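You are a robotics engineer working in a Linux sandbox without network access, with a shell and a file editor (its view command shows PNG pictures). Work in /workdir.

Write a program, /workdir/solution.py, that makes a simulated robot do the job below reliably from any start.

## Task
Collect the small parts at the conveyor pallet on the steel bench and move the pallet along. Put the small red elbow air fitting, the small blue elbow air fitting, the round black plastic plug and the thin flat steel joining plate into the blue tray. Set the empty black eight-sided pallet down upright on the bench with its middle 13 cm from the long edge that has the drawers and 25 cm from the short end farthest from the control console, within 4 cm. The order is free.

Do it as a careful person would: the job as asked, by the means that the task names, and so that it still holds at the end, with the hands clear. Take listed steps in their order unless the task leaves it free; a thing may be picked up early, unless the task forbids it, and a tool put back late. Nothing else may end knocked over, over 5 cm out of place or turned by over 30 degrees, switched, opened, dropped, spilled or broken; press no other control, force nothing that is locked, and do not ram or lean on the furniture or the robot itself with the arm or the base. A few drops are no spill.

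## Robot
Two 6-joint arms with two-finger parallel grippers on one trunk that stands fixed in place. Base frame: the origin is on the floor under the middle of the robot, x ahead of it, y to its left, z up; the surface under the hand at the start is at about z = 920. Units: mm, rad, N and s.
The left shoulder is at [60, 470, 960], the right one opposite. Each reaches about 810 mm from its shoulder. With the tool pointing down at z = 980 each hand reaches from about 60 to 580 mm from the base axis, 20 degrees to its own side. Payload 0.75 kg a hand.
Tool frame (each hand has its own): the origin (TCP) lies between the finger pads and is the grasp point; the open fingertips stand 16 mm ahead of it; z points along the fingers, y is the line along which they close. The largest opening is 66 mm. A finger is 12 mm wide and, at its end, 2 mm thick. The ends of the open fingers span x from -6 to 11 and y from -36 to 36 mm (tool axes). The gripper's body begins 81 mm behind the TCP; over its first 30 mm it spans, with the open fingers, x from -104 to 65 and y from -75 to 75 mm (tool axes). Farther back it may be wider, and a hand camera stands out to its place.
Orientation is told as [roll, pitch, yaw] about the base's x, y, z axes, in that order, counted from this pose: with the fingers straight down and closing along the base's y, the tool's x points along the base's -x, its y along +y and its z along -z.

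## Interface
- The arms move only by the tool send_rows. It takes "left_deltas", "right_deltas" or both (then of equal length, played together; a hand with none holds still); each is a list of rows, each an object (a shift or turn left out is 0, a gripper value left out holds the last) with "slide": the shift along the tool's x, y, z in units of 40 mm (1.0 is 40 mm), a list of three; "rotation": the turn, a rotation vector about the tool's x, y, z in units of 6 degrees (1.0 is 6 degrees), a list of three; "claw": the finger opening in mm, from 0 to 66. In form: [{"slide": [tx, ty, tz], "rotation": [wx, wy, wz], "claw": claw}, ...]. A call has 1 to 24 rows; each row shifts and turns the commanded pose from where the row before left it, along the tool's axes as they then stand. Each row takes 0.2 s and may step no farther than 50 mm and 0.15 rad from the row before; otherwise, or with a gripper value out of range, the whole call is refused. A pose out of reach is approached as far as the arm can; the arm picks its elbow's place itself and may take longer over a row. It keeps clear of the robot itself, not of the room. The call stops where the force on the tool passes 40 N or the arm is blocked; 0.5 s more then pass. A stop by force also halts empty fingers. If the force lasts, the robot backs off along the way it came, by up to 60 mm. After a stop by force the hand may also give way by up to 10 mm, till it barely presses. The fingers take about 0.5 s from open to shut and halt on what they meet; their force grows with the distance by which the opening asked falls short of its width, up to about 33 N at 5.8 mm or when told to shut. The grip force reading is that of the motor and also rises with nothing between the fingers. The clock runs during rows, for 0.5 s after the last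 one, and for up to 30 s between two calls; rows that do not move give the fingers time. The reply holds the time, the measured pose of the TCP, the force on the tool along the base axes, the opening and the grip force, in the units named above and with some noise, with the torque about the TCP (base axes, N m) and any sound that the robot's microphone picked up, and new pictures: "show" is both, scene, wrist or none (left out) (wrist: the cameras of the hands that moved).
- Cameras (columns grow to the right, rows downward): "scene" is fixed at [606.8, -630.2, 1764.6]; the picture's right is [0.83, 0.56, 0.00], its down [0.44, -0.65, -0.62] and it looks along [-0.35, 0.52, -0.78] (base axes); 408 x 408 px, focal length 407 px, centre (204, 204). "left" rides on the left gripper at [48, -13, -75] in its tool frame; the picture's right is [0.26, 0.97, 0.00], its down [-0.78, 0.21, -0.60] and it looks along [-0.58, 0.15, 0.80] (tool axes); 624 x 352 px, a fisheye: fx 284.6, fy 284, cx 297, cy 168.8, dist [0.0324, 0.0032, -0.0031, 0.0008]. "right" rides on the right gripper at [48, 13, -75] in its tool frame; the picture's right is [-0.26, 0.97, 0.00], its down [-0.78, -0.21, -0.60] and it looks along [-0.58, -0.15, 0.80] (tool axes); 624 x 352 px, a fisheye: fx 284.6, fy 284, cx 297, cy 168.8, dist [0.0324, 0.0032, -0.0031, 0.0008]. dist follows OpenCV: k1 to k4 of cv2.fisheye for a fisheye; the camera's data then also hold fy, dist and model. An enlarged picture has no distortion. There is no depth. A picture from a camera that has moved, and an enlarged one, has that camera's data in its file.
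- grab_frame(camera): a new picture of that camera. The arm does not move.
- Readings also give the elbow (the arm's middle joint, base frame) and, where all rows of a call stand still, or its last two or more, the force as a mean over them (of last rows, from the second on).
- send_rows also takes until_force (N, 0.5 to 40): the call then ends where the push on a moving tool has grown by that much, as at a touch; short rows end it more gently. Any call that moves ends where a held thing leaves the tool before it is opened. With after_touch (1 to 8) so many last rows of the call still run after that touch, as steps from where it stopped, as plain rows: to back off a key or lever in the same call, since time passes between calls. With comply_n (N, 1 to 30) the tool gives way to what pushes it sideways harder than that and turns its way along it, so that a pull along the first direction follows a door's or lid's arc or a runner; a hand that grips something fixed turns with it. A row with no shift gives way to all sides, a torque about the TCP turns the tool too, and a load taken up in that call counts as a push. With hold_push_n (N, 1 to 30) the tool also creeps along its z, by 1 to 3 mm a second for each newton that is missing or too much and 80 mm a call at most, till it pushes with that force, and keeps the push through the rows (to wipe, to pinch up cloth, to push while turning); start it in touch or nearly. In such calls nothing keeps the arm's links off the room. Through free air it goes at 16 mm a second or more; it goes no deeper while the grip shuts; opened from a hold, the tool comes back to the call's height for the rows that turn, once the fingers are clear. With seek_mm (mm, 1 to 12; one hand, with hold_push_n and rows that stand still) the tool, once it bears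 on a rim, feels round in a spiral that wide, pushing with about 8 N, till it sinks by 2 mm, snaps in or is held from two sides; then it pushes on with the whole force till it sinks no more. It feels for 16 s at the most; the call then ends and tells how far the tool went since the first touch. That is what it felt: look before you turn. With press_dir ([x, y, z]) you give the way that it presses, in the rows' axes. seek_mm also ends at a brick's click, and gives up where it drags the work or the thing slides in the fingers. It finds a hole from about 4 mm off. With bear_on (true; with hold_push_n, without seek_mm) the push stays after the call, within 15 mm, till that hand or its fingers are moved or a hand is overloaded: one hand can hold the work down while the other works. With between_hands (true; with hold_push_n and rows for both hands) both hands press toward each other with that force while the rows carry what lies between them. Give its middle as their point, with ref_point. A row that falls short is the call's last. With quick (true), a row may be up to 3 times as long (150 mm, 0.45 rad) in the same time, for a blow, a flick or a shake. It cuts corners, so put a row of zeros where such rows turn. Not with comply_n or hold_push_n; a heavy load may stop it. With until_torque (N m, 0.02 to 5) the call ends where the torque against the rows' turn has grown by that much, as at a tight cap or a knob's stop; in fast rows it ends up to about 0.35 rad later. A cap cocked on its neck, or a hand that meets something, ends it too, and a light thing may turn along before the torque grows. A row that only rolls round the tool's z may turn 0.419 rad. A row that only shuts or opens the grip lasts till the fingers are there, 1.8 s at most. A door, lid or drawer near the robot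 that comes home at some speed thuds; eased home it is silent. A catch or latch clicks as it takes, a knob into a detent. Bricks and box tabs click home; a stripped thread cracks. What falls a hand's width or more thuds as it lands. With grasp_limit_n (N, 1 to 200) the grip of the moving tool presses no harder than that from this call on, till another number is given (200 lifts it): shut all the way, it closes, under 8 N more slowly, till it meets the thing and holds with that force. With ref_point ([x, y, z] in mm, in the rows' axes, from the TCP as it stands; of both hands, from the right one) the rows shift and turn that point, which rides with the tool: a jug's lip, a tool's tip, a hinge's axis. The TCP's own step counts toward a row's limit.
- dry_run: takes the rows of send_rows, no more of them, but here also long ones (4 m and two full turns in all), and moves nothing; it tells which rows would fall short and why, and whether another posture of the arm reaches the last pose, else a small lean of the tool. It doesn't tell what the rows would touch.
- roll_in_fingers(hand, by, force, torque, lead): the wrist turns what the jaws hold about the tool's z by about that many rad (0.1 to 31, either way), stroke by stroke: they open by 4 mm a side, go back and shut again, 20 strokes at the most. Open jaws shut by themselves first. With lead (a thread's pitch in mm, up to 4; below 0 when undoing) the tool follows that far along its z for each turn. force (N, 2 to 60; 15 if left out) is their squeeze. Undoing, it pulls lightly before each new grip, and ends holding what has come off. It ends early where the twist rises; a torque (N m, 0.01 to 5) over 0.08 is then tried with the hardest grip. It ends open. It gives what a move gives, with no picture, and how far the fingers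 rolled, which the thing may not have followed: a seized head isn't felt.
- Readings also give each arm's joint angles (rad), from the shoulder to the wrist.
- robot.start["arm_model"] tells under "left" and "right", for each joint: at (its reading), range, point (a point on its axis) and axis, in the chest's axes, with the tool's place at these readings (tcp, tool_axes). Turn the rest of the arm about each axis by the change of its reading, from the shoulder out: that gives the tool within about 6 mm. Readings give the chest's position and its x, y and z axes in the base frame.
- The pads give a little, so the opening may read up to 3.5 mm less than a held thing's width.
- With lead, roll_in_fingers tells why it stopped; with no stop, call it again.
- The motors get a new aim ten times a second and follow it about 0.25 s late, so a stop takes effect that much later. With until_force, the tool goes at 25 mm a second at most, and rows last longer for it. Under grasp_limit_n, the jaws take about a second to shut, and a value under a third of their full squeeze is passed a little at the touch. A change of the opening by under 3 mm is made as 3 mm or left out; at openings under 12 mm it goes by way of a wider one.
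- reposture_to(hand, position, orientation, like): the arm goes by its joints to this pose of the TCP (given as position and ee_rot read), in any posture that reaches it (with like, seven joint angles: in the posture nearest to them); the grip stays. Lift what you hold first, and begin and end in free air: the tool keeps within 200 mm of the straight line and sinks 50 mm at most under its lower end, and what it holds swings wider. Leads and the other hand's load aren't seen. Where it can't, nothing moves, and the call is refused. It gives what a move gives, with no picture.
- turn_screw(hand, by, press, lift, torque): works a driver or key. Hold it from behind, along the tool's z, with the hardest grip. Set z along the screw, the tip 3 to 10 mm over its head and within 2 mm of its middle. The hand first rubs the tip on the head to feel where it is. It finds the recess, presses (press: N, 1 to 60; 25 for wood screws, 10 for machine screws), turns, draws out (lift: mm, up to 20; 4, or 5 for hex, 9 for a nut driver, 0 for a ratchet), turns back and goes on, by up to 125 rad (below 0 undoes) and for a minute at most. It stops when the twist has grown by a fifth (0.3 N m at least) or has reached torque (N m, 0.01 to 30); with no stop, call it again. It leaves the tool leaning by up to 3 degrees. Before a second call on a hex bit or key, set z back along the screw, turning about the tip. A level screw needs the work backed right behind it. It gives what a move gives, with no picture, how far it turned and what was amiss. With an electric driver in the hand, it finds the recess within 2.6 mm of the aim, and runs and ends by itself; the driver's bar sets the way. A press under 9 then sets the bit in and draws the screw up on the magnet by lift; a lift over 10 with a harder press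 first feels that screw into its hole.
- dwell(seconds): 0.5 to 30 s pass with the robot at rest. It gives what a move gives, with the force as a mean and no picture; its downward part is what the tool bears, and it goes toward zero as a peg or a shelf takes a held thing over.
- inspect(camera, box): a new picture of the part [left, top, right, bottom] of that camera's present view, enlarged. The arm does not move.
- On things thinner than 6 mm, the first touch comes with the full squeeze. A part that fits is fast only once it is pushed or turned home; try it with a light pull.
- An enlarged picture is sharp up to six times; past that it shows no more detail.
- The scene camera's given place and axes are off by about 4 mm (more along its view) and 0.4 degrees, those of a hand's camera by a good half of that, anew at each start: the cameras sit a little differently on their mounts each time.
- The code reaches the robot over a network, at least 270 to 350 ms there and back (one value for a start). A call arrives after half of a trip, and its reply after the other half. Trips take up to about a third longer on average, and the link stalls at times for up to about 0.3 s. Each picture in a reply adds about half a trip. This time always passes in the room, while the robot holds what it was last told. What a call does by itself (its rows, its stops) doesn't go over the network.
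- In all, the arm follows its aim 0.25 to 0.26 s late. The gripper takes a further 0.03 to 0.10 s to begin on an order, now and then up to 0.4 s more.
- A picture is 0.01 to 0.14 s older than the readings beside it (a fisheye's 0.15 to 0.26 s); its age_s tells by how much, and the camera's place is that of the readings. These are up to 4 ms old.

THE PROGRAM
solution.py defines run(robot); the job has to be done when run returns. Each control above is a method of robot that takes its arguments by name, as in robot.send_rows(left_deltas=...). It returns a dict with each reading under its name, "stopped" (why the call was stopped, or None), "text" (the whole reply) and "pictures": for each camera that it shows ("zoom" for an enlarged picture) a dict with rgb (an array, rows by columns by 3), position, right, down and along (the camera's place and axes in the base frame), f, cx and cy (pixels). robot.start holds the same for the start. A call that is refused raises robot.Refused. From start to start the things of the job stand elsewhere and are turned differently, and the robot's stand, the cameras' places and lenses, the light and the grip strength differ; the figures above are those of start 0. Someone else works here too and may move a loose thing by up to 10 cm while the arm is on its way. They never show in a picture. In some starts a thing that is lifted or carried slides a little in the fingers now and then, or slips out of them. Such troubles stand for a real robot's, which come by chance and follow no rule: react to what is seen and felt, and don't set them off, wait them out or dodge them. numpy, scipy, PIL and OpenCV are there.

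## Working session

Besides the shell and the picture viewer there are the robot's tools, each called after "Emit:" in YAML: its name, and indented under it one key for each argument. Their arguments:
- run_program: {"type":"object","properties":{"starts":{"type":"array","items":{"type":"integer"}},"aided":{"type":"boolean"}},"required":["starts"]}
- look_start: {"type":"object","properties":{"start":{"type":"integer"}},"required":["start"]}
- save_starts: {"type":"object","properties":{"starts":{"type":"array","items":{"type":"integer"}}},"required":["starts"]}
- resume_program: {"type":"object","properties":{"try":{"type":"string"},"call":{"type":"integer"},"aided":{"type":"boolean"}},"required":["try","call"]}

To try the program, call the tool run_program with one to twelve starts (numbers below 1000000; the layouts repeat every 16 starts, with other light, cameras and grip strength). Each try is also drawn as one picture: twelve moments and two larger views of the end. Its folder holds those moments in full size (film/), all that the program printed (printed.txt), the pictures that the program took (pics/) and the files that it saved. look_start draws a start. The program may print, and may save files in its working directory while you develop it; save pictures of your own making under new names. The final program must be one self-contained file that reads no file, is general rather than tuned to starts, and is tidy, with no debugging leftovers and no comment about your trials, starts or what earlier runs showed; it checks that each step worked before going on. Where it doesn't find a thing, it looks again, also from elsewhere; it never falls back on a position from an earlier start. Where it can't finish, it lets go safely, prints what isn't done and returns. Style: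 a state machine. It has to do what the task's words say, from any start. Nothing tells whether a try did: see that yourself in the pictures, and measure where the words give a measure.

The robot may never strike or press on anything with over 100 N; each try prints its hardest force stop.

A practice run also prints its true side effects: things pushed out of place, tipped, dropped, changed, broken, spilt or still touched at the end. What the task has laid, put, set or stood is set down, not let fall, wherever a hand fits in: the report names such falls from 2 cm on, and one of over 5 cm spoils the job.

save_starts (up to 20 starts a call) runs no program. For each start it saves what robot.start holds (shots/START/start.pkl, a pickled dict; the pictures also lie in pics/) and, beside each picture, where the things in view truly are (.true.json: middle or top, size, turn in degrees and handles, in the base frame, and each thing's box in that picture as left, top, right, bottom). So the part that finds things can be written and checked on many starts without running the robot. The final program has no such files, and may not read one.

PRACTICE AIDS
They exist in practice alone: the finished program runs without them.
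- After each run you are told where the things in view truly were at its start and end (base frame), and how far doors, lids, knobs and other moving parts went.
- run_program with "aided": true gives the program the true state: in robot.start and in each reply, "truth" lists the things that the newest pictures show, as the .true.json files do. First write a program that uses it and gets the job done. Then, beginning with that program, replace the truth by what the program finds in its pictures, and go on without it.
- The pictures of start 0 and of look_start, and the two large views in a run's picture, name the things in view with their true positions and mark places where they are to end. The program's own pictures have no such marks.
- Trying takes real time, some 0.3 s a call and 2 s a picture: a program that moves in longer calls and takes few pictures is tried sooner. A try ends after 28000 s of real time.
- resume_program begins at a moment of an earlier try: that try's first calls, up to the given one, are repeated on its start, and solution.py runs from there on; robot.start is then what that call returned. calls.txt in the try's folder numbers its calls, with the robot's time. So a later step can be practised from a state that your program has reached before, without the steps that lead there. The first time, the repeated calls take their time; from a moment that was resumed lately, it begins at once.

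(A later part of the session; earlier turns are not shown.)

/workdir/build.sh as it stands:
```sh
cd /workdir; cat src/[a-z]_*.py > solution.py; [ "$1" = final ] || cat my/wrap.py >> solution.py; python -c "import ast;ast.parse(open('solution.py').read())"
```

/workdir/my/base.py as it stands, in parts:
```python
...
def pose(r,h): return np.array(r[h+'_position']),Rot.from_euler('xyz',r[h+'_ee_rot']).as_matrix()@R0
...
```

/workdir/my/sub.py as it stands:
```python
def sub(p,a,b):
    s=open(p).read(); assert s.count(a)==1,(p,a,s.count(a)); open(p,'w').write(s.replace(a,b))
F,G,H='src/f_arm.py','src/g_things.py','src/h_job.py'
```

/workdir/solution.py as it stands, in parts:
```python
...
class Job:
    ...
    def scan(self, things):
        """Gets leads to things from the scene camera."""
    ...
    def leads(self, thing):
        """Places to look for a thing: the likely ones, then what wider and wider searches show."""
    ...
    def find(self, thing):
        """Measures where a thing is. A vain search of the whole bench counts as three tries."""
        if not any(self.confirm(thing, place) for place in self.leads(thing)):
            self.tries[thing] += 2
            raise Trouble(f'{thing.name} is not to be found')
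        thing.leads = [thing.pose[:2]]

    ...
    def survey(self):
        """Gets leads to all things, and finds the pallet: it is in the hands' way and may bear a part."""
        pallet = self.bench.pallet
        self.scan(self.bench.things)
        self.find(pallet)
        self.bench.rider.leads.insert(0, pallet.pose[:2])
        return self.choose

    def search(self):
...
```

```bash
cd /workdir; for s in 408; do grep -v nudge runs/018_start$s/log.txt | grep -B12 -A9 -m1 'slipped' | cut -c1-170; done; for f in runs/018*/log.txt; do echo "== $f"; grep -E 'plan_way|glide' $f | sed -E 's/^\[[0-9]+ [0-9]+s\] //; s/glide \[.*\] w/   w/' | paste - - | cut -c1-200; done
```

```text
[163 266s] settle [2.5 0.2 5.1] rot [ 0.6 -0.4 -0.2]
[166 269s] matches the joining plate [0.79]
[166 269s] spot the joining plate [ 490.8 -396.7  107.5    1. ] base 0.0 err [-4.2 -0.7]
[166 269s] aim -> grip
[167 271s] fingers 40 -> 39.5 at [ 492.5 -396.2  952. ]
[168 272s] settle [ 0.7 -0.1  1.8] rot [ 0.4 -0.1  0.2]
[175 279s] lower [0.3 0.4 1.3] z -1.7 rot [ 0.2 -0.1 -0.1] f [2.2, 1.5, 11.3]
[176 281s] fingers 0 -> 22.1 at [ 491.9 -399.9  918.2]
[176 281s] grip -> carry
[176 281s] choose [ 346.8 -178.5  923. ] yaw 1.39 lean 0.0 roll 0.0 w 22.0 strain 0.0
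[176 281s] plan_way [30, 30, 30, 30, 41, 41, 41, 41, 41, 41]
[188 297s] STOP stopped in row 2 (right hand): the held thing left the tool; the commanded pose is now the measured one
[188 297s] follow RAISED Trouble('it slipped out of the fingers')
[188 297s] glide RAISED Trouble('it slipped out of the fingers')
[188 297s] carry RAISED Trouble('it slipped out of the fingers')
[189 298s] fingers 40 -> 40.0 at [ 349.  -177.7  960.2]
[191 302s] fingers 66 -> 66.0 at [ 349.6 -177.6 1035.2]
[191 302s] recover -> choose
[194 305s] matches the joining plate [0.81, 0.58]
[194 305s] spot the joining plate [ 350.1 -176.1  170.     1. ] base 0.0 err [-0.9 -0.1]
[197 308s] track_tray [ 454.  -140.4  179.7]
[197 308s] search -> choose
== runs/018_start401/log.txt
plan_way [30, 44, 44, 44, 44]	   w 22.6 z [29, 55, 46, 45, 44, 31]
plan_way [47, 47, 47, 33]	   w 22.6 z [50, 57, 49, 33]
plan_way [36]	   w 22.6 z [45, 30, 31, 34]
plan_way [40, 40, 40, 40, 30]	   w 22.1 z [35, 40, 57, 44, 41, 30]
plan_way [31, 31, 31, 31, 49, 50, 50, 50, 31]	   w 25.3 z [26, 30, 35, 32, 32, 45, 48, 53, 55, 60, 36]
plan_way [94, 94, 93, 80, 60, 52, 54, 54, 38]	   w 25.9 z [97, 100, 96, 81, 61, 48, 50, 52, 38]
plan_way [58, 58, 58, 58, 58, 58]	   w 33.0 z [59, 61, 56, 59, 59, 59]
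== runs/018_start406/log.txt
plan_way [30, 30, 30, 43, 44, 44, 44, 31]	   w 22.8 z [28, 43, 34, 45, 42, 45, 44, 31]
plan_way [30, 30, 30, 30, 30, 41, 41, 41, 41, 41, 41, 41, 41, 30]	   w 21.8 z [26, 30, 32, 33, 34, 44, 44, 41, 40, 41, 40, 40, 41, 29]
plan_way [33, 33, 51, 51, 51, 46, 35, 35, 33, 33]	   w 25.1 z [25, 30, 36, 52, 51, 53, 48, 36, 36, 37, 38]
plan_way [91, 91, 91, 86, 78, 56, 56, 48, 48, 48, 31]	   w 30.0 z [93, 98, 96, 89, 79, 60, 52, 55, 49, 47, 48, 35, 31]
plan_way [60, 60, 60, 60, 60, 60, 60]	   w 33.0 z [65, 62, 62, 60, 61, 61, 59]
== runs/018_start407/log.txt
plan_way [30, 30, 30, 44, 44, 44, 44]	   w 22.7 z [22, 28, 35, 41, 48, 45, 44, 44, 31]
plan_way [33, 33]	   w 22.7 z [41, 29]
plan_way [30, 30, 30, 30, 30, 41, 41, 41, 41, 41]	   w 22.0 z [26, 34, 32, 30, 29, 37, 47, 46, 43, 42, 32]
plan_way [29, 29, 48, 48, 48, 48, 32, 32, 29, 29, 29, 29]	   w 26.0 z [23, 28, 33, 44, 48, 55, 49, 49, 40, 36, 32, 29, 30, 29]
plan_way [91, 92, 92, 80, 58, 58, 31, 32, 46, 50, 50, 50, 48]	   w 24.9 z [96, 97, 95, 89, 62, 54, 55, 37, 28, 42, 51, 51, 51, 46, 38]
plan_way [58, 58, 58, 58]	   w 33.0 z [65, 65, 62, 60, 58]
== runs/018_start408/log.txt
plan_way [30, 30, 30, 30, 30, 30, 44, 44, 44, 30]	   w 22.6 z [31, 39, 32, 30, 30, 30, 43, 44, 43, 30]
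plan_way [33]	   w 22.6 z [39, 29]
plan_way [30, 30, 30, 30, 41, 41, 41, 41, 41, 41]	glide RAISED Trouble('it slipped out of the fingers')
plan_way [31, 31, 31, 31, 31, 31, 49, 50, 50, 49, 34, 31, 31]	   w 25.5 z [26, 31, 33, 34, 34, 35, 35, 50, 50, 50, 49, 34, 31, 31]
plan_way [92, 92, 91, 79, 57, 50, 50, 49, 34]	   w 29.9 z [92, 93, 94, 87, 58, 45, 49, 50, 48, 32]
plan_way [61, 61, 61, 61, 61, 61, 61]	   w 33.0 z [59, 52, 53, 61, 69, 66, 64, 64, 64, 63]
== runs/018_start409/log.txt
plan_way [30, 30, 30, 30, 44, 44, 44, 30]	   w 22.6 z [33, 39, 31, 31, 44, 44, 43, 30]
plan_way [30, 30, 30, 30, 30, 41, 41, 41, 30]	   w 21.8 z [28, 39, 34, 30, 30, 41, 41, 41, 30]
plan_way [31, 31, 31, 50, 50, 50, 49, 31, 31, 31, 31]	   w 25.0 z [24, 29, 35, 35, 44, 48, 52, 59, 57, 38, 27, 29, 32, 32]
plan_way [92, 92, 92, 81, 60, 49, 54, 55, 55]	   w 25.0 z [100, 102, 100, 82, 59, 50, 50, 52, 57, 54, 44]
plan_way [59, 59, 59, 59, 59]	   w 33.0 z [60, 68, 62, 60, 60, 59]
== runs/018_start410/log.txt
plan_way [30, 30, 30, 30, 30, 30, 44, 44, 44]	   w 22.6 z [27, 38, 37, 31, 30, 30, 42, 44, 43, 30]
plan_way [33, 33]	   w 22.6 z [41, 28, 29]
plan_way [30, 41, 41, 41, 41, 41, 41, 30]	   w 21.8 z [31, 49, 44, 42, 41, 41, 40, 29]
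plan_way [33]	   w 21.8 z [41, 42]
plan_way [31, 31, 31, 31, 50, 50, 50, 31]	   w 25.1 z [30, 37, 37, 33, 51, 50, 48, 31]
plan_way [91, 91, 90, 76, 58, 32, 33, 49, 52, 52, 52]	   w 25.0 z [97, 98, 92, 77, 64, 35, 29, 47, 53, 52, 52, 39]
plan_way [56, 56, 56, 56]	   w 33.0 z [57, 65, 60, 59, 58]
== runs/018_start411/log.txt
plan_way [30, 30, 44, 44, 44]	   w 22.8 z [29, 43, 46, 43, 43, 30]
plan_way [30, 30, 30, 30, 30, 30, 40, 41, 41, 41, 41, 41, 41, 30]	   w 22.0 z [33, 36, 34, 30, 30, 29, 40, 40, 42, 40, 41, 40, 40, 30]
plan_way [32, 32, 32, 32, 50, 51, 51, 50, 35, 32, 32, 32]	   w 26.0 z [29, 34, 34, 35, 51, 59, 53, 50, 36, 33, 31, 32, 31]
plan_way [92, 92, 91, 75, 57, 31, 47, 49, 49, 49]	   w 30.0 z [96, 98, 94, 75, 55, 32, 41, 45, 49, 47, 49, 36]
plan_way [58, 58, 58, 58, 58, 58]	   w 33.0 z [57, 57, 62, 62, 62, 62]
== runs/018_start49/log.txt
plan_way [38, 44, 44, 44]	   w 22.8 z [36, 51, 49, 45, 34]
plan_way [33, 47, 47, 47, 33]	   w 22.8 z [40, 56, 48, 47, 34]
plan_way [30, 30, 41, 41, 41, 41, 41, 30, 30, 30, 30]	   w 21.7 z [32, 21, 22, 29, 45, 43, 42, 41, 41, 30, 29, 30, 36]
plan_way [31, 31, 31, 32, 51, 51, 51, 32]	   w 25.2 z [25, 30, 44, 37, 33, 51, 51, 51, 35]
plan_way [94, 94, 92, 80, 60, 52, 54, 54, 38]	   w 25.9 z [100, 99, 94, 82, 58, 50, 52, 52, 38]
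plan_way [59, 59, 59, 59, 59]	   w 32.9 z [61, 62, 58, 60, 59, 60]
```

```bash
cd /workdir; for s in 49 407; do echo == $s; grep -B22 -A6 -m1 'grip RAISED' runs/018_start$s/log.txt | cut -c1-170; done
```

```text
== 49
[168 274s] matches the joining plate [0.76]
[168 274s] spot the joining plate [ 483.3 -305.7   97.7    1. ] base 0.0 err [-3.7  0.3]
[168 274s] aim -> grip
[169 276s] fingers 40 -> 39.5 at [ 486.6 -304.   956.9]
[170 277s] nudge    [-2.3 -1.3  0. ] -> [ 486.  -305.5  955.1] f [3.3, 0.4, 2.6]
[171 278s] nudge    [-1.8 -0.1  0. ] -> [ 484.8 -306.   953.8] f [6.0, 1.6, 3.2]
[172 279s] nudge    [-0.9  0.2  0. ] -> [ 482.1 -306.8  952.5] f [-3.0, -2.0, -1.4]
[173 280s] nudge    [1.3 0.9 0. ] -> [ 482.5 -306.1  952.4] f [4.0, 1.3, 2.9]
[174 281s] nudge    [1.  0.3 0. ] -> [ 482.9 -305.5  952.5] f [-4.1, -1.4, 2.1]
[175 282s] nudge    [ 0.7 -0.1  0. ] -> [ 482.8 -305.6  952.4] f [-5.2, -3.4, 2.0]
[176 283s] nudge    [ 0.7 -0.   0. ] -> [ 483.9 -304.2  953.1] f [-0.1, 0.5, 3.7]
[177 284s] nudge    [-0.1 -1.2  0. ] -> [ 484.1 -304.7  953. ] f [1.2, 1.0, 3.4]
[177 284s] settle [0.3 0.9 1.9] rot [ 0.1 -0.2  0.1]
[178 285s] nudge    [ -0.2  -0.5 -10. ] -> [ 485.2 -304.2  948.1] f [1.0, 1.0, 6.5]
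[179 286s] nudge    [ -0.7  -0.7 -10. ] -> [ 484.8 -306.6  938. ] f [1.4, 0.2, 7.0]
[180 287s] nudge    [ -0.5   0.5 -10. ] -> [ 483.9 -305.2  928.7] f [1.3, 0.9, 7.5]
[181 288s] nudge    [-0.1 -0.2 -5.8] -> [ 483.6 -304.9  922.4] f [1.3, 1.5, 6.5]
[182 289s] nudge    [ 0.1 -0.4 -2.5] -> [ 483.7 -305.2  920.2] f [1.6, 1.9, 9.3]
[183 290s] nudge    [ 0.  -0.2 -2.5] -> [ 483.9 -305.2  919.9] f [0.4, 0.7, 14.8]
[184 292s] nudge    [0. 0. 2.] -> [ 483.9 -305.2  919.9] f [-6.8, -2.3, 7.4]
[184 292s] lower [0.2 0.5 0.9] z -0.1 rot [ 0.1 -0.2 -0. ] f [-6.8, -2.3, 7.4]
[185 293s] fingers 0 -> 0.0 at [ 484.5 -307.9  919.9]
[185 293s] grip RAISED Trouble('the fingers shut to 0.0 mm on the joining plate')
[186 294s] fingers 40 -> 39.9 at [ 484.5 -307.7  920. ]
[188 298s] fingers 66 -> 66.1 at [ 483.9 -306.3 1030.7]
[188 298s] recover -> choose
[192 303s] matches the joining plate [0.9]
[192 303s] spot the joining plate [ 551.4 -345.9  105.5    1. ] base 0.0 err [-1.6  1.1]
[197 310s] matches the joining plate [0.85]
== 407
[120 215s] recover -> choose
[124 219s] matches the plastic plug [0.89]
[124 219s] spot the plastic plug [ 453.2 -292.3    0.     1. ] base 0.0 err [1.2 6.7]
[128 224s] matches the plastic plug [0.9]
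[128 224s] spot the plastic plug [ 454.8 -292.7    0.     1. ] base 0.0 err [2.8 6.3]
[128 224s] search -> aim
[128 224s] choose [ 454.8 -292.7  918.5] yaw 0.03 lean 0.0 roll 0.0 w 23.3 strain 0.0
[129 227s] settle [0.2 0.6 8. ] rot [ 0.7 -0.2  0.3]
[132 230s] matches the plastic plug [0.87]
[132 230s] spot the plastic plug [ 453.3 -292.2    0.     1. ] base 0.0 err [1.3 6.8]
[132 230s] aim -> grip
[133 232s] fingers 42 -> 42.0 at [ 454.4 -291.3  956.1]
[134 233s] nudge    [-0.9 -0.7  0. ] -> [ 454.5 -292.2  955.6] f [1.6, 0.9, 4.7]
[135 234s] nudge    [-1.  0.  0.] -> [ 454.1 -291.4  955.4] f [-0.1, -2.0, 3.4]
[136 235s] nudge    [-0.6 -0.6  0. ] -> [ 453.1 -291.7  955.3] f [1.9, -0.2, 2.4]
[136 235s] settle [-0.2  0.4  4.8] rot [ 0.3  0.  -0. ]
[137 236s] nudge    [  0.1  -0.2 -10. ] -> [ 453.4 -292.6  947.9] f [3.2, 0.9, 7.7]
[138 237s] nudge    [ -0.    0.2 -10. ] -> [ 454.  -291.1  938.3] f [3.7, 0.5, 7.2]
[139 238s] nudge    [ -0.3  -0.6 -10. ] -> [ 453.9 -290.9  928. ] f [5.7, 1.3, 9.6]
[140 239s] nudge    [-0.3 -0.6 -5.7] -> [ 454.6 -290.8  926.1] f [10.1, 2.8, 17.6]
[141 240s] nudge    [0. 0. 2.] -> [ 454.8 -290.8  925.9] f [2.1, -0.2, 10.1]
[141 240s] lower [1.5 1.4 7.4] z 5.9 rot [-0.  -0.4  0.2] f [2.1, -0.2, 10.1]
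[141 240s] grip RAISED Trouble('the fingers came down on something beside the plastic plug')
[142 241s] fingers 42 -> 41.8 at [ 454.8 -291.   925.7]
[144 245s] fingers 66 -> 66.0 at [ 455.2 -289.1 1031.8]
[144 245s] recover -> choose
[149 250s] matches the plastic plug [0.87]
[149 250s] spot the plastic plug [ 454.4 -292.7    0.     1. ] base 0.0 err [2.4 6.3]
[149 250s] search -> aim
```

```bash
cd /workdir; python - <<'E'
import sys; sys.path.insert(0,'my')
from sub import *
sub(H,'''        """Gets leads to all things, and finds the pallet: it is in the hands' way and may bear a part."""
        pallet = self.bench.pallet
        self.scan(self.bench.things)
        self.find(pallet)
        self.bench.rider.leads.insert(0, pallet.pose[:2])
        return self.choose
''','''        """Finds all things, so that the hands keep clear of them. The pallet comes first: it bears a part."""
        bench = self.bench
        self.scan(bench.things)
        self.find(bench.pallet)
        bench.rider.leads.insert(0, bench.pallet.pose[:2])
        for part in reversed(bench.parts):
            self.find(part)
        return self.choose
''')
E
sh build.sh final; awk 'length>120' solution.py; tail -5 solution.py; cp solution.py my/final_a.py
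```

```text
        self.use(None)


def run(robot):
    Job(robot).run()
```

Emit:
run_program:
  starts: [1008,1025,1042,1059,1076,1093,1110,1127]

```text
start 1008: the program ran to its end; ended at 657 s after 427 calls; force stops 0; side effects: none; picture: runs/019_start1008/film.png
truly, at the start (base frame, mm): air fitting middle [370.0, 102.0, 991.0], turned -154.0 degrees; hub tray middle [455.0, -140.0, 931.0], turned -180.0 degrees; air fitting middle [552.0, -365.0, 927.0], turned 151.0 degrees; plastic plug middle [330.0, -458.0, 923.0], turned -82.0 degrees; joining plate middle [449.0, -415.0, 921.0], turned -120.0 degrees; conveyor pallet middle [370.0, 99.0, 952.0], turned -154.0 degrees; bench front strip top [425.0, -500.0, 920.0], turned -180.0 degrees; fittings drawer middle [448.0, -280.0, 783.0], slid to 0.0 (shut 0.0, open 320.0)
truly, at the end (base frame, mm): air fitting middle [346.0, -80.0, 931.0], turned -152.0 degrees; hub tray middle [454.0, -138.0, 931.0], turned 180.0 degrees; air fitting middle [411.0, -117.0, 931.0], turned 135.0 degrees; plastic plug middle [347.0, -197.0, 927.0], turned -40.0 degrees; joining plate middle [432.0, -197.0, 925.0], turned -89.0 degrees; conveyor pallet middle [435.0, 248.0, 952.0], turned -154.0 degrees; bench front strip top [425.0, -500.0, 920.0], turned -180.0 degrees; start button middle [596.0, -622.0, 1001.0], slid to -0.0 (shut 0.0, open 4.0); reset button middle [596.0, -807.0, 1001.0], slid to -0.0 (shut 0.0, open 4.0)
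truly, parts that move: fittings drawer slides from 0 (shut) to 320 (open) mm: 0 at the start, 0 to 0 on the way, 0 at the end; jog button slides from 0 (shut) to 4 (open) mm: -0 at the start, -0 to -0 on the way, -0 at the end; reset button slides from 0 (shut) to 4 (open) mm: -0 at the start, -0 to -0 on the way, -0 at the end; start button slides from 0 (shut) to 4 (open) mm: -0 at the start, -0 to -0 on the way, -0 at the end; speed switch turns from 0 (shut) to 90 (open) degrees: 0 at the start, 0 to 0 on the way, 0 at the end; stop button slides from 0 (shut) to 4 (open) mm: -0 at the start, -0 to -0 on the way, -0 at the end; mode switch turns from 0 (shut) to 90 (open) degrees: 0 at the start, 0 to 0 on the way, 0 at the end; tools drawer slides from 0 (shut) to 320 (open) mm: 0 at the start, 0 to 0 on the way, 0 at the end
All parts are in the tray and the pallet is in place.

start 1025: the program ran to its end; ended at 645 s after 420 calls; force stops 0; side effects: none; picture: runs/019_start1025/film.png
truly, at the start (base frame, mm): air fitting middle [436.0, 132.0, 991.0], turned 174.0 degrees; hub tray middle [486.0, -155.0, 931.0], turned 175.0 degrees; air fitting middle [453.0, -395.0, 927.0], turned -74.0 degrees; plastic plug middle [401.0, -399.0, 923.0], turned -178.0 degrees; joining plate middle [487.0, -306.0, 921.0], turned -82.0 degrees; conveyor pallet middle [434.0, 130.0, 952.0], turned 174.0 degrees; bench front strip top [475.0, -500.0, 920.0], turned -180.0 degrees; fittings drawer middle [498.0, -280.0, 783.0], slid to 0.0 (shut 0.0, open 320.0); tools drawer middle [498.0, 200.0, 783.0], slid to 0.0 (shut 0.0, open 320.0)
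truly, at the end (base frame, mm): air fitting middle [373.0, -63.0, 931.0], turned 178.0 degrees; hub tray middle [486.0, -154.0, 931.0], turned 175.0 degrees; air fitting middle [501.0, -216.0, 931.0], turned -62.0 degrees; plastic plug middle [420.0, -210.0, 927.0], turned -154.0 degrees; joining plate middle [380.0, -124.0, 925.0], turned -10.0 degrees; conveyor pallet middle [479.0, 247.0, 952.0], turned 174.0 degrees; bench front strip top [475.0, -500.0, 920.0], turned -180.0 degrees
truly, parts that move: fittings drawer slides from 0 (shut) to 320 (open) mm: 0 at the start, 0 to 0 on the way, 0 at the end; tools drawer slides from 0 (shut) to 320 (open) mm: 0 at the start, 0 to 0 on the way, 0 at the end; stop button slides from 0 (shut) to 4 (open) mm: -0 at the start, -0 to -0 on the way, -0 at the end; start button slides from 0 (shut) to 4 (open) mm: -0 at the start, -0 to -0 on the way, -0 at the end; speed switch turns from 0 (shut) to 90 (open) degrees: 0 at the start, 0 to 0 on the way, 0 at the end; jog button slides from 0 (shut) to 4 (open) mm: -0 at the start, -0 to -0 on the way, -0 at the end; mode switch turns from 0 (shut) to 90 (open) degrees: 0 at the start, 0 to 0 on the way, 0 at the end
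All parts are in the tray and the pallet is in place.

start 1042: the program ran to its end; ended at 677 s after 411 calls; force stops 0; side effects: none; picture: runs/019_start1042/film.png
truly, at the start (base frame, mm): air fitting middle [359.0, 162.0, 991.0], turned -17.0 degrees; hub tray middle [405.0, -90.0, 931.0], turned -180.0 degrees; air fitting middle [398.0, -309.0, 927.0], turned -50.0 degrees; plastic plug middle [271.0, -246.0, 923.0], turned -45.0 degrees; joining plate middle [307.0, -335.0, 921.0], turned -88.0 degrees; conveyor pallet middle [361.0, 164.0, 952.0], turned -17.0 degrees; bench front strip top [375.0, -450.0, 920.0], turned -180.0 degrees; fittings drawer middle [398.0, -230.0, 783.0], slid to 0.0 (shut 0.0, open 320.0); tools drawer middle [398.0, 250.0, 783.0], slid to 0.0 (shut 0.0, open 320.0); sponge middle [570.0, -475.0, 936.0]
truly, at the end (base frame, mm): air fitting middle [380.0, -30.0, 931.0], turned 28.0 degrees; hub tray middle [405.0, -90.0, 931.0], turned -180.0 degrees; air fitting middle [319.0, -72.0, 931.0], turned -33.0 degrees; plastic plug middle [298.0, -148.0, 927.0], turned -39.0 degrees; joining plate middle [382.0, -150.0, 925.0], turned -79.0 degrees; conveyor pallet middle [382.0, 298.0, 952.0], turned -17.0 degrees; bench front strip top [375.0, -450.0, 920.0], turned -180.0 degrees; stop button middle [546.0, -633.0, 1001.0], slid to -0.0 (shut 0.0, open 4.0); reset button middle [546.0, -757.0, 1001.0], slid to -0.0 (shut 0.0, open 4.0); push button middle [546.0, -818.0, 1001.0], slid to -0.0 (shut 0.0, open 4.0); mode switch middle [617.0, -656.0, 1005.0], turned to 0.0 degrees (shut 0.0, open 90.0); speed switch middle [617.0, -579.0, 1005.0], turned to 0.0 degrees (shut 0.0, open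 90.0); sponge middle [570.0, -475.0, 936.0]
truly, parts that move: fittings drawer slides from 0 (shut) to 320 (open) mm: 0 at the start, 0 to 0 on the way, 0 at the end; tools drawer slides from 0 (shut) to 320 (open) mm: 0 at the start, 0 to 0 on the way, 0 at the end; stop button slides from 0 (shut) to 4 (open) mm: -0 at the start, -0 to -0 on the way, -0 at the end; jog button slides from 0 (shut) to 4 (open) mm: -0 at the start, -0 to -0 on the way, -0 at the end; reset button slides from 0 (shut) to 4 (open) mm: -0 at the start, -0 to -0 on the way, -0 at the end; push button slides from 0 (shut) to 4 (open) mm: -0 at the start, -0 to -0 on the way, -0 at the end; gate switch turns from 0 (shut) to 90 (open) degrees: 0 at the start, 0 to 0 on the way, 0 at the end; start button slides from 0 (shut) to 4 (open) mm: -0 at the start, -0 to -0 on the way, -0 at the end
All parts are in the tray and the pallet is in place.

start 1059: the program ran to its end; ended at 717 s after 467 calls; force stops 0; side effects: none; picture: runs/019_start1059/film.png
truly, at the start (base frame, mm): air fitting middle [427.0, 101.0, 991.0], turned -20.0 degrees; hub tray middle [455.0, -140.0, 931.0], turned -180.0 degrees; air fitting middle [471.0, -385.0, 927.0], turned 141.0 degrees; plastic plug middle [397.0, -426.0, 923.0], turned 58.0 degrees; joining plate middle [328.0, -398.0, 921.0], turned 1.0 degrees; conveyor pallet middle [429.0, 103.0, 952.0], turned -20.0 degrees; bench front strip top [425.0, -500.0, 920.0], turned -180.0 degrees; fittings drawer middle [448.0, -280.0, 783.0], slid to 0.0 (shut 0.0, open 320.0)
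truly, at the end (base frame, mm): air fitting middle [340.0, -82.0, 931.0], turned -97.0 degrees; hub tray middle [454.0, -139.0, 931.0], turned 180.0 degrees; air fitting middle [391.0, -118.0, 931.0], turned 139.0 degrees; plastic plug middle [374.0, -199.0, 927.0], turned 106.0 degrees; joining plate middle [454.0, -198.0, 925.0], turned -90.0 degrees; conveyor pallet middle [430.0, 248.0, 952.0], turned -31.0 degrees; bench front strip top [425.0, -500.0, 920.0], turned -180.0 degrees; start button middle [596.0, -622.0, 1001.0], slid to -0.0 (shut 0.0, open 4.0); reset button middle [596.0, -807.0, 1001.0], slid to -0.0 (shut 0.0, open 4.0)
truly, parts that move: fittings drawer slides from 0 (shut) to 320 (open) mm: 0 at the start, 0 to 0 on the way, 0 at the end; jog button slides from 0 (shut) to 4 (open) mm: -0 at the start, -0 to -0 on the way, -0 at the end; reset button slides from 0 (shut) to 4 (open) mm: -0 at the start, -0 to -0 on the way, -0 at the end; start button slides from 0 (shut) to 4 (open) mm: -0 at the start, -0 to -0 on the way, -0 at the end; speed switch turns from 0 (shut) to 90 (open) degrees: 0 at the start, 0 to 0 on the way, 0 at the end; stop button slides from 0 (shut) to 4 (open) mm: -0 at the start, -0 to -0 on the way, -0 at the end; tools drawer slides from 0 (shut) to 320 (open) mm: 0 at the start, 0 to 0 on the way, 0 at the end; mode switch turns from 0 (shut) to 90 (open) degrees: 0 at the start, 0 to 0 on the way, 0 at the end
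aim: the plastic plug is no longer there
All parts are in the tray and the pallet is in place.

start 1076: the program ran to its end; ended at 667 s after 435 calls; force stops 0; side effects: none; picture: runs/019_start1076/film.png
truly, at the start (base frame, mm): air fitting middle [378.0, 132.0, 991.0], turned -151.0 degrees; hub tray middle [405.0, -140.0, 931.0], turned -180.0 degrees; air fitting middle [379.0, -431.0, 927.0], turned 148.0 degrees; plastic plug middle [276.0, -361.0, 923.0], turned 102.0 degrees; joining plate middle [415.0, -364.0, 921.0], turned -91.0 degrees; conveyor pallet middle [378.0, 129.0, 952.0], turned -151.0 degrees; bench front strip top [375.0, -500.0, 920.0], turned -180.0 degrees; fittings drawer middle [398.0, -280.0, 783.0], slid to 0.0 (shut 0.0, open 320.0)
truly, at the end (base frame, mm): air fitting middle [291.0, -77.0, 931.0], turned -152.0 degrees; hub tray middle [404.0, -139.0, 931.0], turned 180.0 degrees; air fitting middle [337.0, -138.0, 931.0], turned 140.0 degrees; plastic plug middle [302.0, -209.0, 927.0], turned 126.0 degrees; joining plate middle [410.0, -178.0, 925.0], turned -104.0 degrees; conveyor pallet middle [383.0, 248.0, 952.0], turned -150.0 degrees; bench front strip top [375.0, -500.0, 920.0], turned -180.0 degrees; start button middle [546.0, -622.0, 1001.0], slid to -0.0 (shut 0.0, open 4.0); jog button middle [546.0, -745.0, 1001.0], slid to -0.0 (shut 0.0, open 4.0); reset button middle [546.0, -807.0, 1001.0], slid to -0.0 (shut 0.0, open 4.0); push button middle [546.0, -868.0, 1001.0], slid to -0.0 (shut 0.0, open 4.0); speed switch middle [617.0, -630.0, 1005.0], turned to 0.0 degrees (shut 0.0, open 90.0); mode switch middle [617.0, -706.0, 1005.0], turned to 0.0 degrees (shut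 0.0, open 90.0); sponge middle [570.0, -525.0, 936.0]; gate switch middle [617.0, -784.0, 1005.0], turned to 0.0 degrees (shut 0.0, open 90.0)
truly, parts that move: fittings drawer slides from 0 (shut) to 320 (open) mm: 0 at the start, 0 to 0 on the way, 0 at the end; start button slides from 0 (shut) to 4 (open) mm: -0 at the start, -0 to -0 on the way, -0 at the end; speed switch turns from 0 (shut) to 90 (open) degrees: 0 at the start, 0 to 0 on the way, 0 at the end; tools drawer slides from 0 (shut) to 320 (open) mm: 0 at the start, 0 to 0 on the way, 0 at the end; stop button slides from 0 (shut) to 4 (open) mm: -0 at the start, -0 to -0 on the way, -0 at the end; jog button slides from 0 (shut) to 4 (open) mm: -0 at the start, -0 to -0 on the way, -0 at the end; mode switch turns from 0 (shut) to 90 (open) degrees: 0 at the start, 0 to 0 on the way, 0 at the end; gate switch turns from 0 (shut) to 90 (open) degrees: 0 at the start, 0 to 0 on the way, 0 at the end
release: it slipped out of the fingers
carry: it slipped out of the fingers
All parts are in the tray and the pallet is in place.

start 1093: the program ran to its end; ended at 647 s after 416 calls; force stops 0; side effects: none; picture: runs/019_start1093/film.png
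truly, at the start (base frame, mm): air fitting middle [411.0, 142.0, 991.0], turned -23.0 degrees; hub tray middle [405.0, -90.0, 931.0], turned -180.0 degrees; air fitting middle [366.0, -245.0, 927.0], turned -82.0 degrees; plastic plug middle [339.0, -366.0, 923.0], turned 73.0 degrees; joining plate middle [368.0, -316.0, 921.0], turned -134.0 degrees; conveyor pallet middle [413.0, 144.0, 952.0], turned -23.0 degrees; bench front strip top [375.0, -450.0, 920.0], turned -180.0 degrees; fittings drawer middle [398.0, -230.0, 783.0], slid to 0.0 (shut 0.0, open 320.0); tools drawer middle [398.0, 250.0, 783.0], slid to 0.0 (shut 0.0, open 320.0); sponge middle [570.0, -475.0, 936.0]
truly, at the end (base frame, mm): air fitting middle [296.0, -32.0, 931.0], turned 22.0 degrees; hub tray middle [405.0, -89.0, 931.0], turned 180.0 degrees; air fitting middle [382.0, -74.0, 931.0], turned -38.0 degrees; plastic plug middle [342.0, -147.0, 927.0], turned 97.0 degrees; joining plate middle [427.0, -149.0, 925.0], turned -83.0 degrees; conveyor pallet middle [378.0, 300.0, 952.0], turned -24.0 degrees; bench front strip top [375.0, -450.0, 920.0], turned -180.0 degrees; stop button middle [546.0, -633.0, 1001.0], slid to -0.0 (shut 0.0, open 4.0); start button middle [546.0, -572.0, 1001.0], slid to -0.0 (shut 0.0, open 4.0); reset button middle [546.0, -757.0, 1001.0], slid to -0.0 (shut 0.0, open 4.0); push button middle [546.0, -818.0, 1001.0], slid to -0.0 (shut 0.0, open 4.0); mode switch middle [617.0, -656.0, 1005.0], turned to 0.0 degrees (shut 0.0, open 90.0); speed switch middle [617.0, -579.0, 1005.0], turned to 0.0 degrees (shut 0.0, open 90.0); gate switch middle [617.0, -733.0, 1005.0], turned to 0.0 degrees (shut 0.0, open 90.0); sponge middle [570.0, -475.0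, 936.0]
truly, parts that move: fittings drawer slides from 0 (shut) to 320 (open) mm: 0 at the start, 0 to 0 on the way, 0 at the end; tools drawer slides from 0 (shut) to 320 (open) mm: 0 at the start, 0 to 0 on the way, 0 at the end; stop button slides from 0 (shut) to 4 (open) mm: -0 at the start, -0 to -0 on the way, -0 at the end; start button slides from 0 (shut) to 4 (open) mm: -0 at the start, -0 to -0 on the way, -0 at the end; mode switch turns from 0 (shut) to 90 (open) degrees: 0 at the start, 0 to 0 on the way, 0 at the end; speed switch turns from 0 (shut) to 90 (open) degrees: 0 at the start, 0 to 0 on the way, 0 at the end; jog button slides from 0 (shut) to 4 (open) mm: -0 at the start, -0 to -0 on the way, -0 at the end; reset button slides from 0 (shut) to 4 (open) mm: -0 at the start, -0 to -0 on the way, -0 at the end
All parts are in the tray and the pallet is in place.

start 1110: the program ran to its end; ended at 698 s after 456 calls; force stops 0; side effects: none; picture: runs/019_start1110/film.png
truly, at the start (base frame, mm): air fitting middle [464.0, 142.0, 991.0], turned -33.0 degrees; hub tray middle [505.0, -90.0, 931.0], turned -180.0 degrees; air fitting middle [605.0, -265.0, 927.0], turned 113.0 degrees; plastic plug middle [386.0, -301.0, 923.0], turned -52.0 degrees; joining plate middle [462.0, -291.0, 921.0], turned -121.0 degrees; conveyor pallet middle [467.0, 143.0, 952.0], turned -33.0 degrees; bench front strip top [475.0, -450.0, 920.0], turned -180.0 degrees; fittings drawer middle [498.0, -230.0, 783.0], slid to 0.0 (shut 0.0, open 320.0); tools drawer middle [498.0, 250.0, 783.0], slid to 0.0 (shut 0.0, open 320.0)
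truly, at the end (base frame, mm): air fitting middle [415.0, -36.0, 931.0], turned -53.0 degrees; hub tray middle [504.0, -92.0, 931.0], turned 180.0 degrees; air fitting middle [543.0, -132.0, 931.0], turned 125.0 degrees; plastic plug middle [400.0, -151.0, 927.0], turned -34.0 degrees; joining plate middle [461.0, -152.0, 925.0], turned 94.0 degrees; conveyor pallet middle [481.0, 298.0, 952.0], turned -33.0 degrees; bench front strip top [475.0, -450.0, 920.0], turned -180.0 degrees; stop button middle [646.0, -633.0, 1001.0], slid to -0.0 (shut 0.0, open 4.0)
truly, parts that move: fittings drawer slides from 0 (shut) to 320 (open) mm: 0 at the start, 0 to 0 on the way, 0 at the end; tools drawer slides from 0 (shut) to 320 (open) mm: 0 at the start, 0 to 0 on the way, 0 at the end; stop button slides from 0 (shut) to 4 (open) mm: -0 at the start, -0 to -0 on the way, -0 at the end; jog button slides from 0 (shut) to 4 (open) mm: -0 at the start, -0 to -0 on the way, -0 at the end; start button slides from 0 (shut) to 4 (open) mm: -0 at the start, -0 to -0 on the way, -0 at the end; speed switch turns from 0 (shut) to 90 (open) degrees: 0 at the start, 0 to 0 on the way, 0 at the end; mode switch turns from 0 (shut) to 90 (open) degrees: 0 at the start, 0 to 0 on the way, 0 at the end
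carry: it slipped out of the fingers
carry: it slipped out of the fingers
All parts are in the tray and the pallet is in place.

start 1127: the program ran to its end; ended at 703 s after 441 calls; force stops 0; side effects: none; picture: runs/019_start1127/film.png
truly, at the start (base frame, mm): air fitting middle [449.0, 229.0, 991.0], turned 121.0 degrees; hub tray middle [379.0, -82.0, 931.0], turned -178.0 degrees; air fitting middle [472.0, -261.0, 927.0], turned 164.0 degrees; plastic plug middle [393.0, -299.0, 923.0], turned -18.0 degrees; joining plate middle [440.0, -344.0, 921.0], turned 116.0 degrees; conveyor pallet middle [446.0, 229.0, 952.0], turned 121.0 degrees; bench front strip top [375.0, -450.0, 920.0], turned -180.0 degrees; fittings drawer middle [398.0, -230.0, 783.0], slid to 0.0 (shut 0.0, open 320.0); tools drawer middle [398.0, 250.0, 783.0], slid to 0.0 (shut 0.0, open 320.0)
truly, at the end (base frame, mm): air fitting middle [383.0, -28.0, 931.0], turned 29.0 degrees; hub tray middle [378.0, -81.0, 931.0], turned -178.0 degrees; air fitting middle [271.0, -48.0, 931.0], turned 156.0 degrees; plastic plug middle [378.0, -140.0, 927.0], turned 16.0 degrees; joining plate middle [294.0, -123.0, 925.0], turned 146.0 degrees; conveyor pallet middle [384.0, 298.0, 952.0], turned 122.0 degrees; bench front strip top [375.0, -450.0, 920.0], turned -180.0 degrees; stop button middle [546.0, -633.0, 1001.0], slid to -0.0 (shut 0.0, open 4.0); reset button middle [546.0, -757.0, 1001.0], slid to -0.0 (shut 0.0, open 4.0); push button middle [546.0, -818.0, 1001.0], slid to -0.0 (shut 0.0, open 4.0); mode switch middle [617.0, -656.0, 1005.0], turned to 0.0 degrees (shut 0.0, open 90.0); sponge middle [570.0, -475.0, 936.0]
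truly, parts that move: fittings drawer slides from 0 (shut) to 320 (open) mm: 0 at the start, 0 to 0 on the way, 0 at the end; tools drawer slides from 0 (shut) to 320 (open) mm: 0 at the start, 0 to 0 on the way, 0 at the end; stop button slides from 0 (shut) to 4 (open) mm: -0 at the start, -0 to -0 on the way, -0 at the end; start button slides from 0 (shut) to 4 (open) mm: -0 at the start, -0 to -0 on the way, -0 at the end; speed switch turns from 0 (shut) to 90 (open) degrees: 0 at the start, 0 to 0 on the way, 0 at the end; jog button slides from 0 (shut) to 4 (open) mm: -0 at the start, -0 to -0 on the way, -0 at the end; mode switch turns from 0 (shut) to 90 (open) degrees: 0 at the start, 0 to 0 on the way, 0 at the end; gate switch turns from 0 (shut) to 90 (open) degrees: 0 at the start, 0 to 0 on the way, 0 at the end
All parts are in the tray and the pallet is in place.
```

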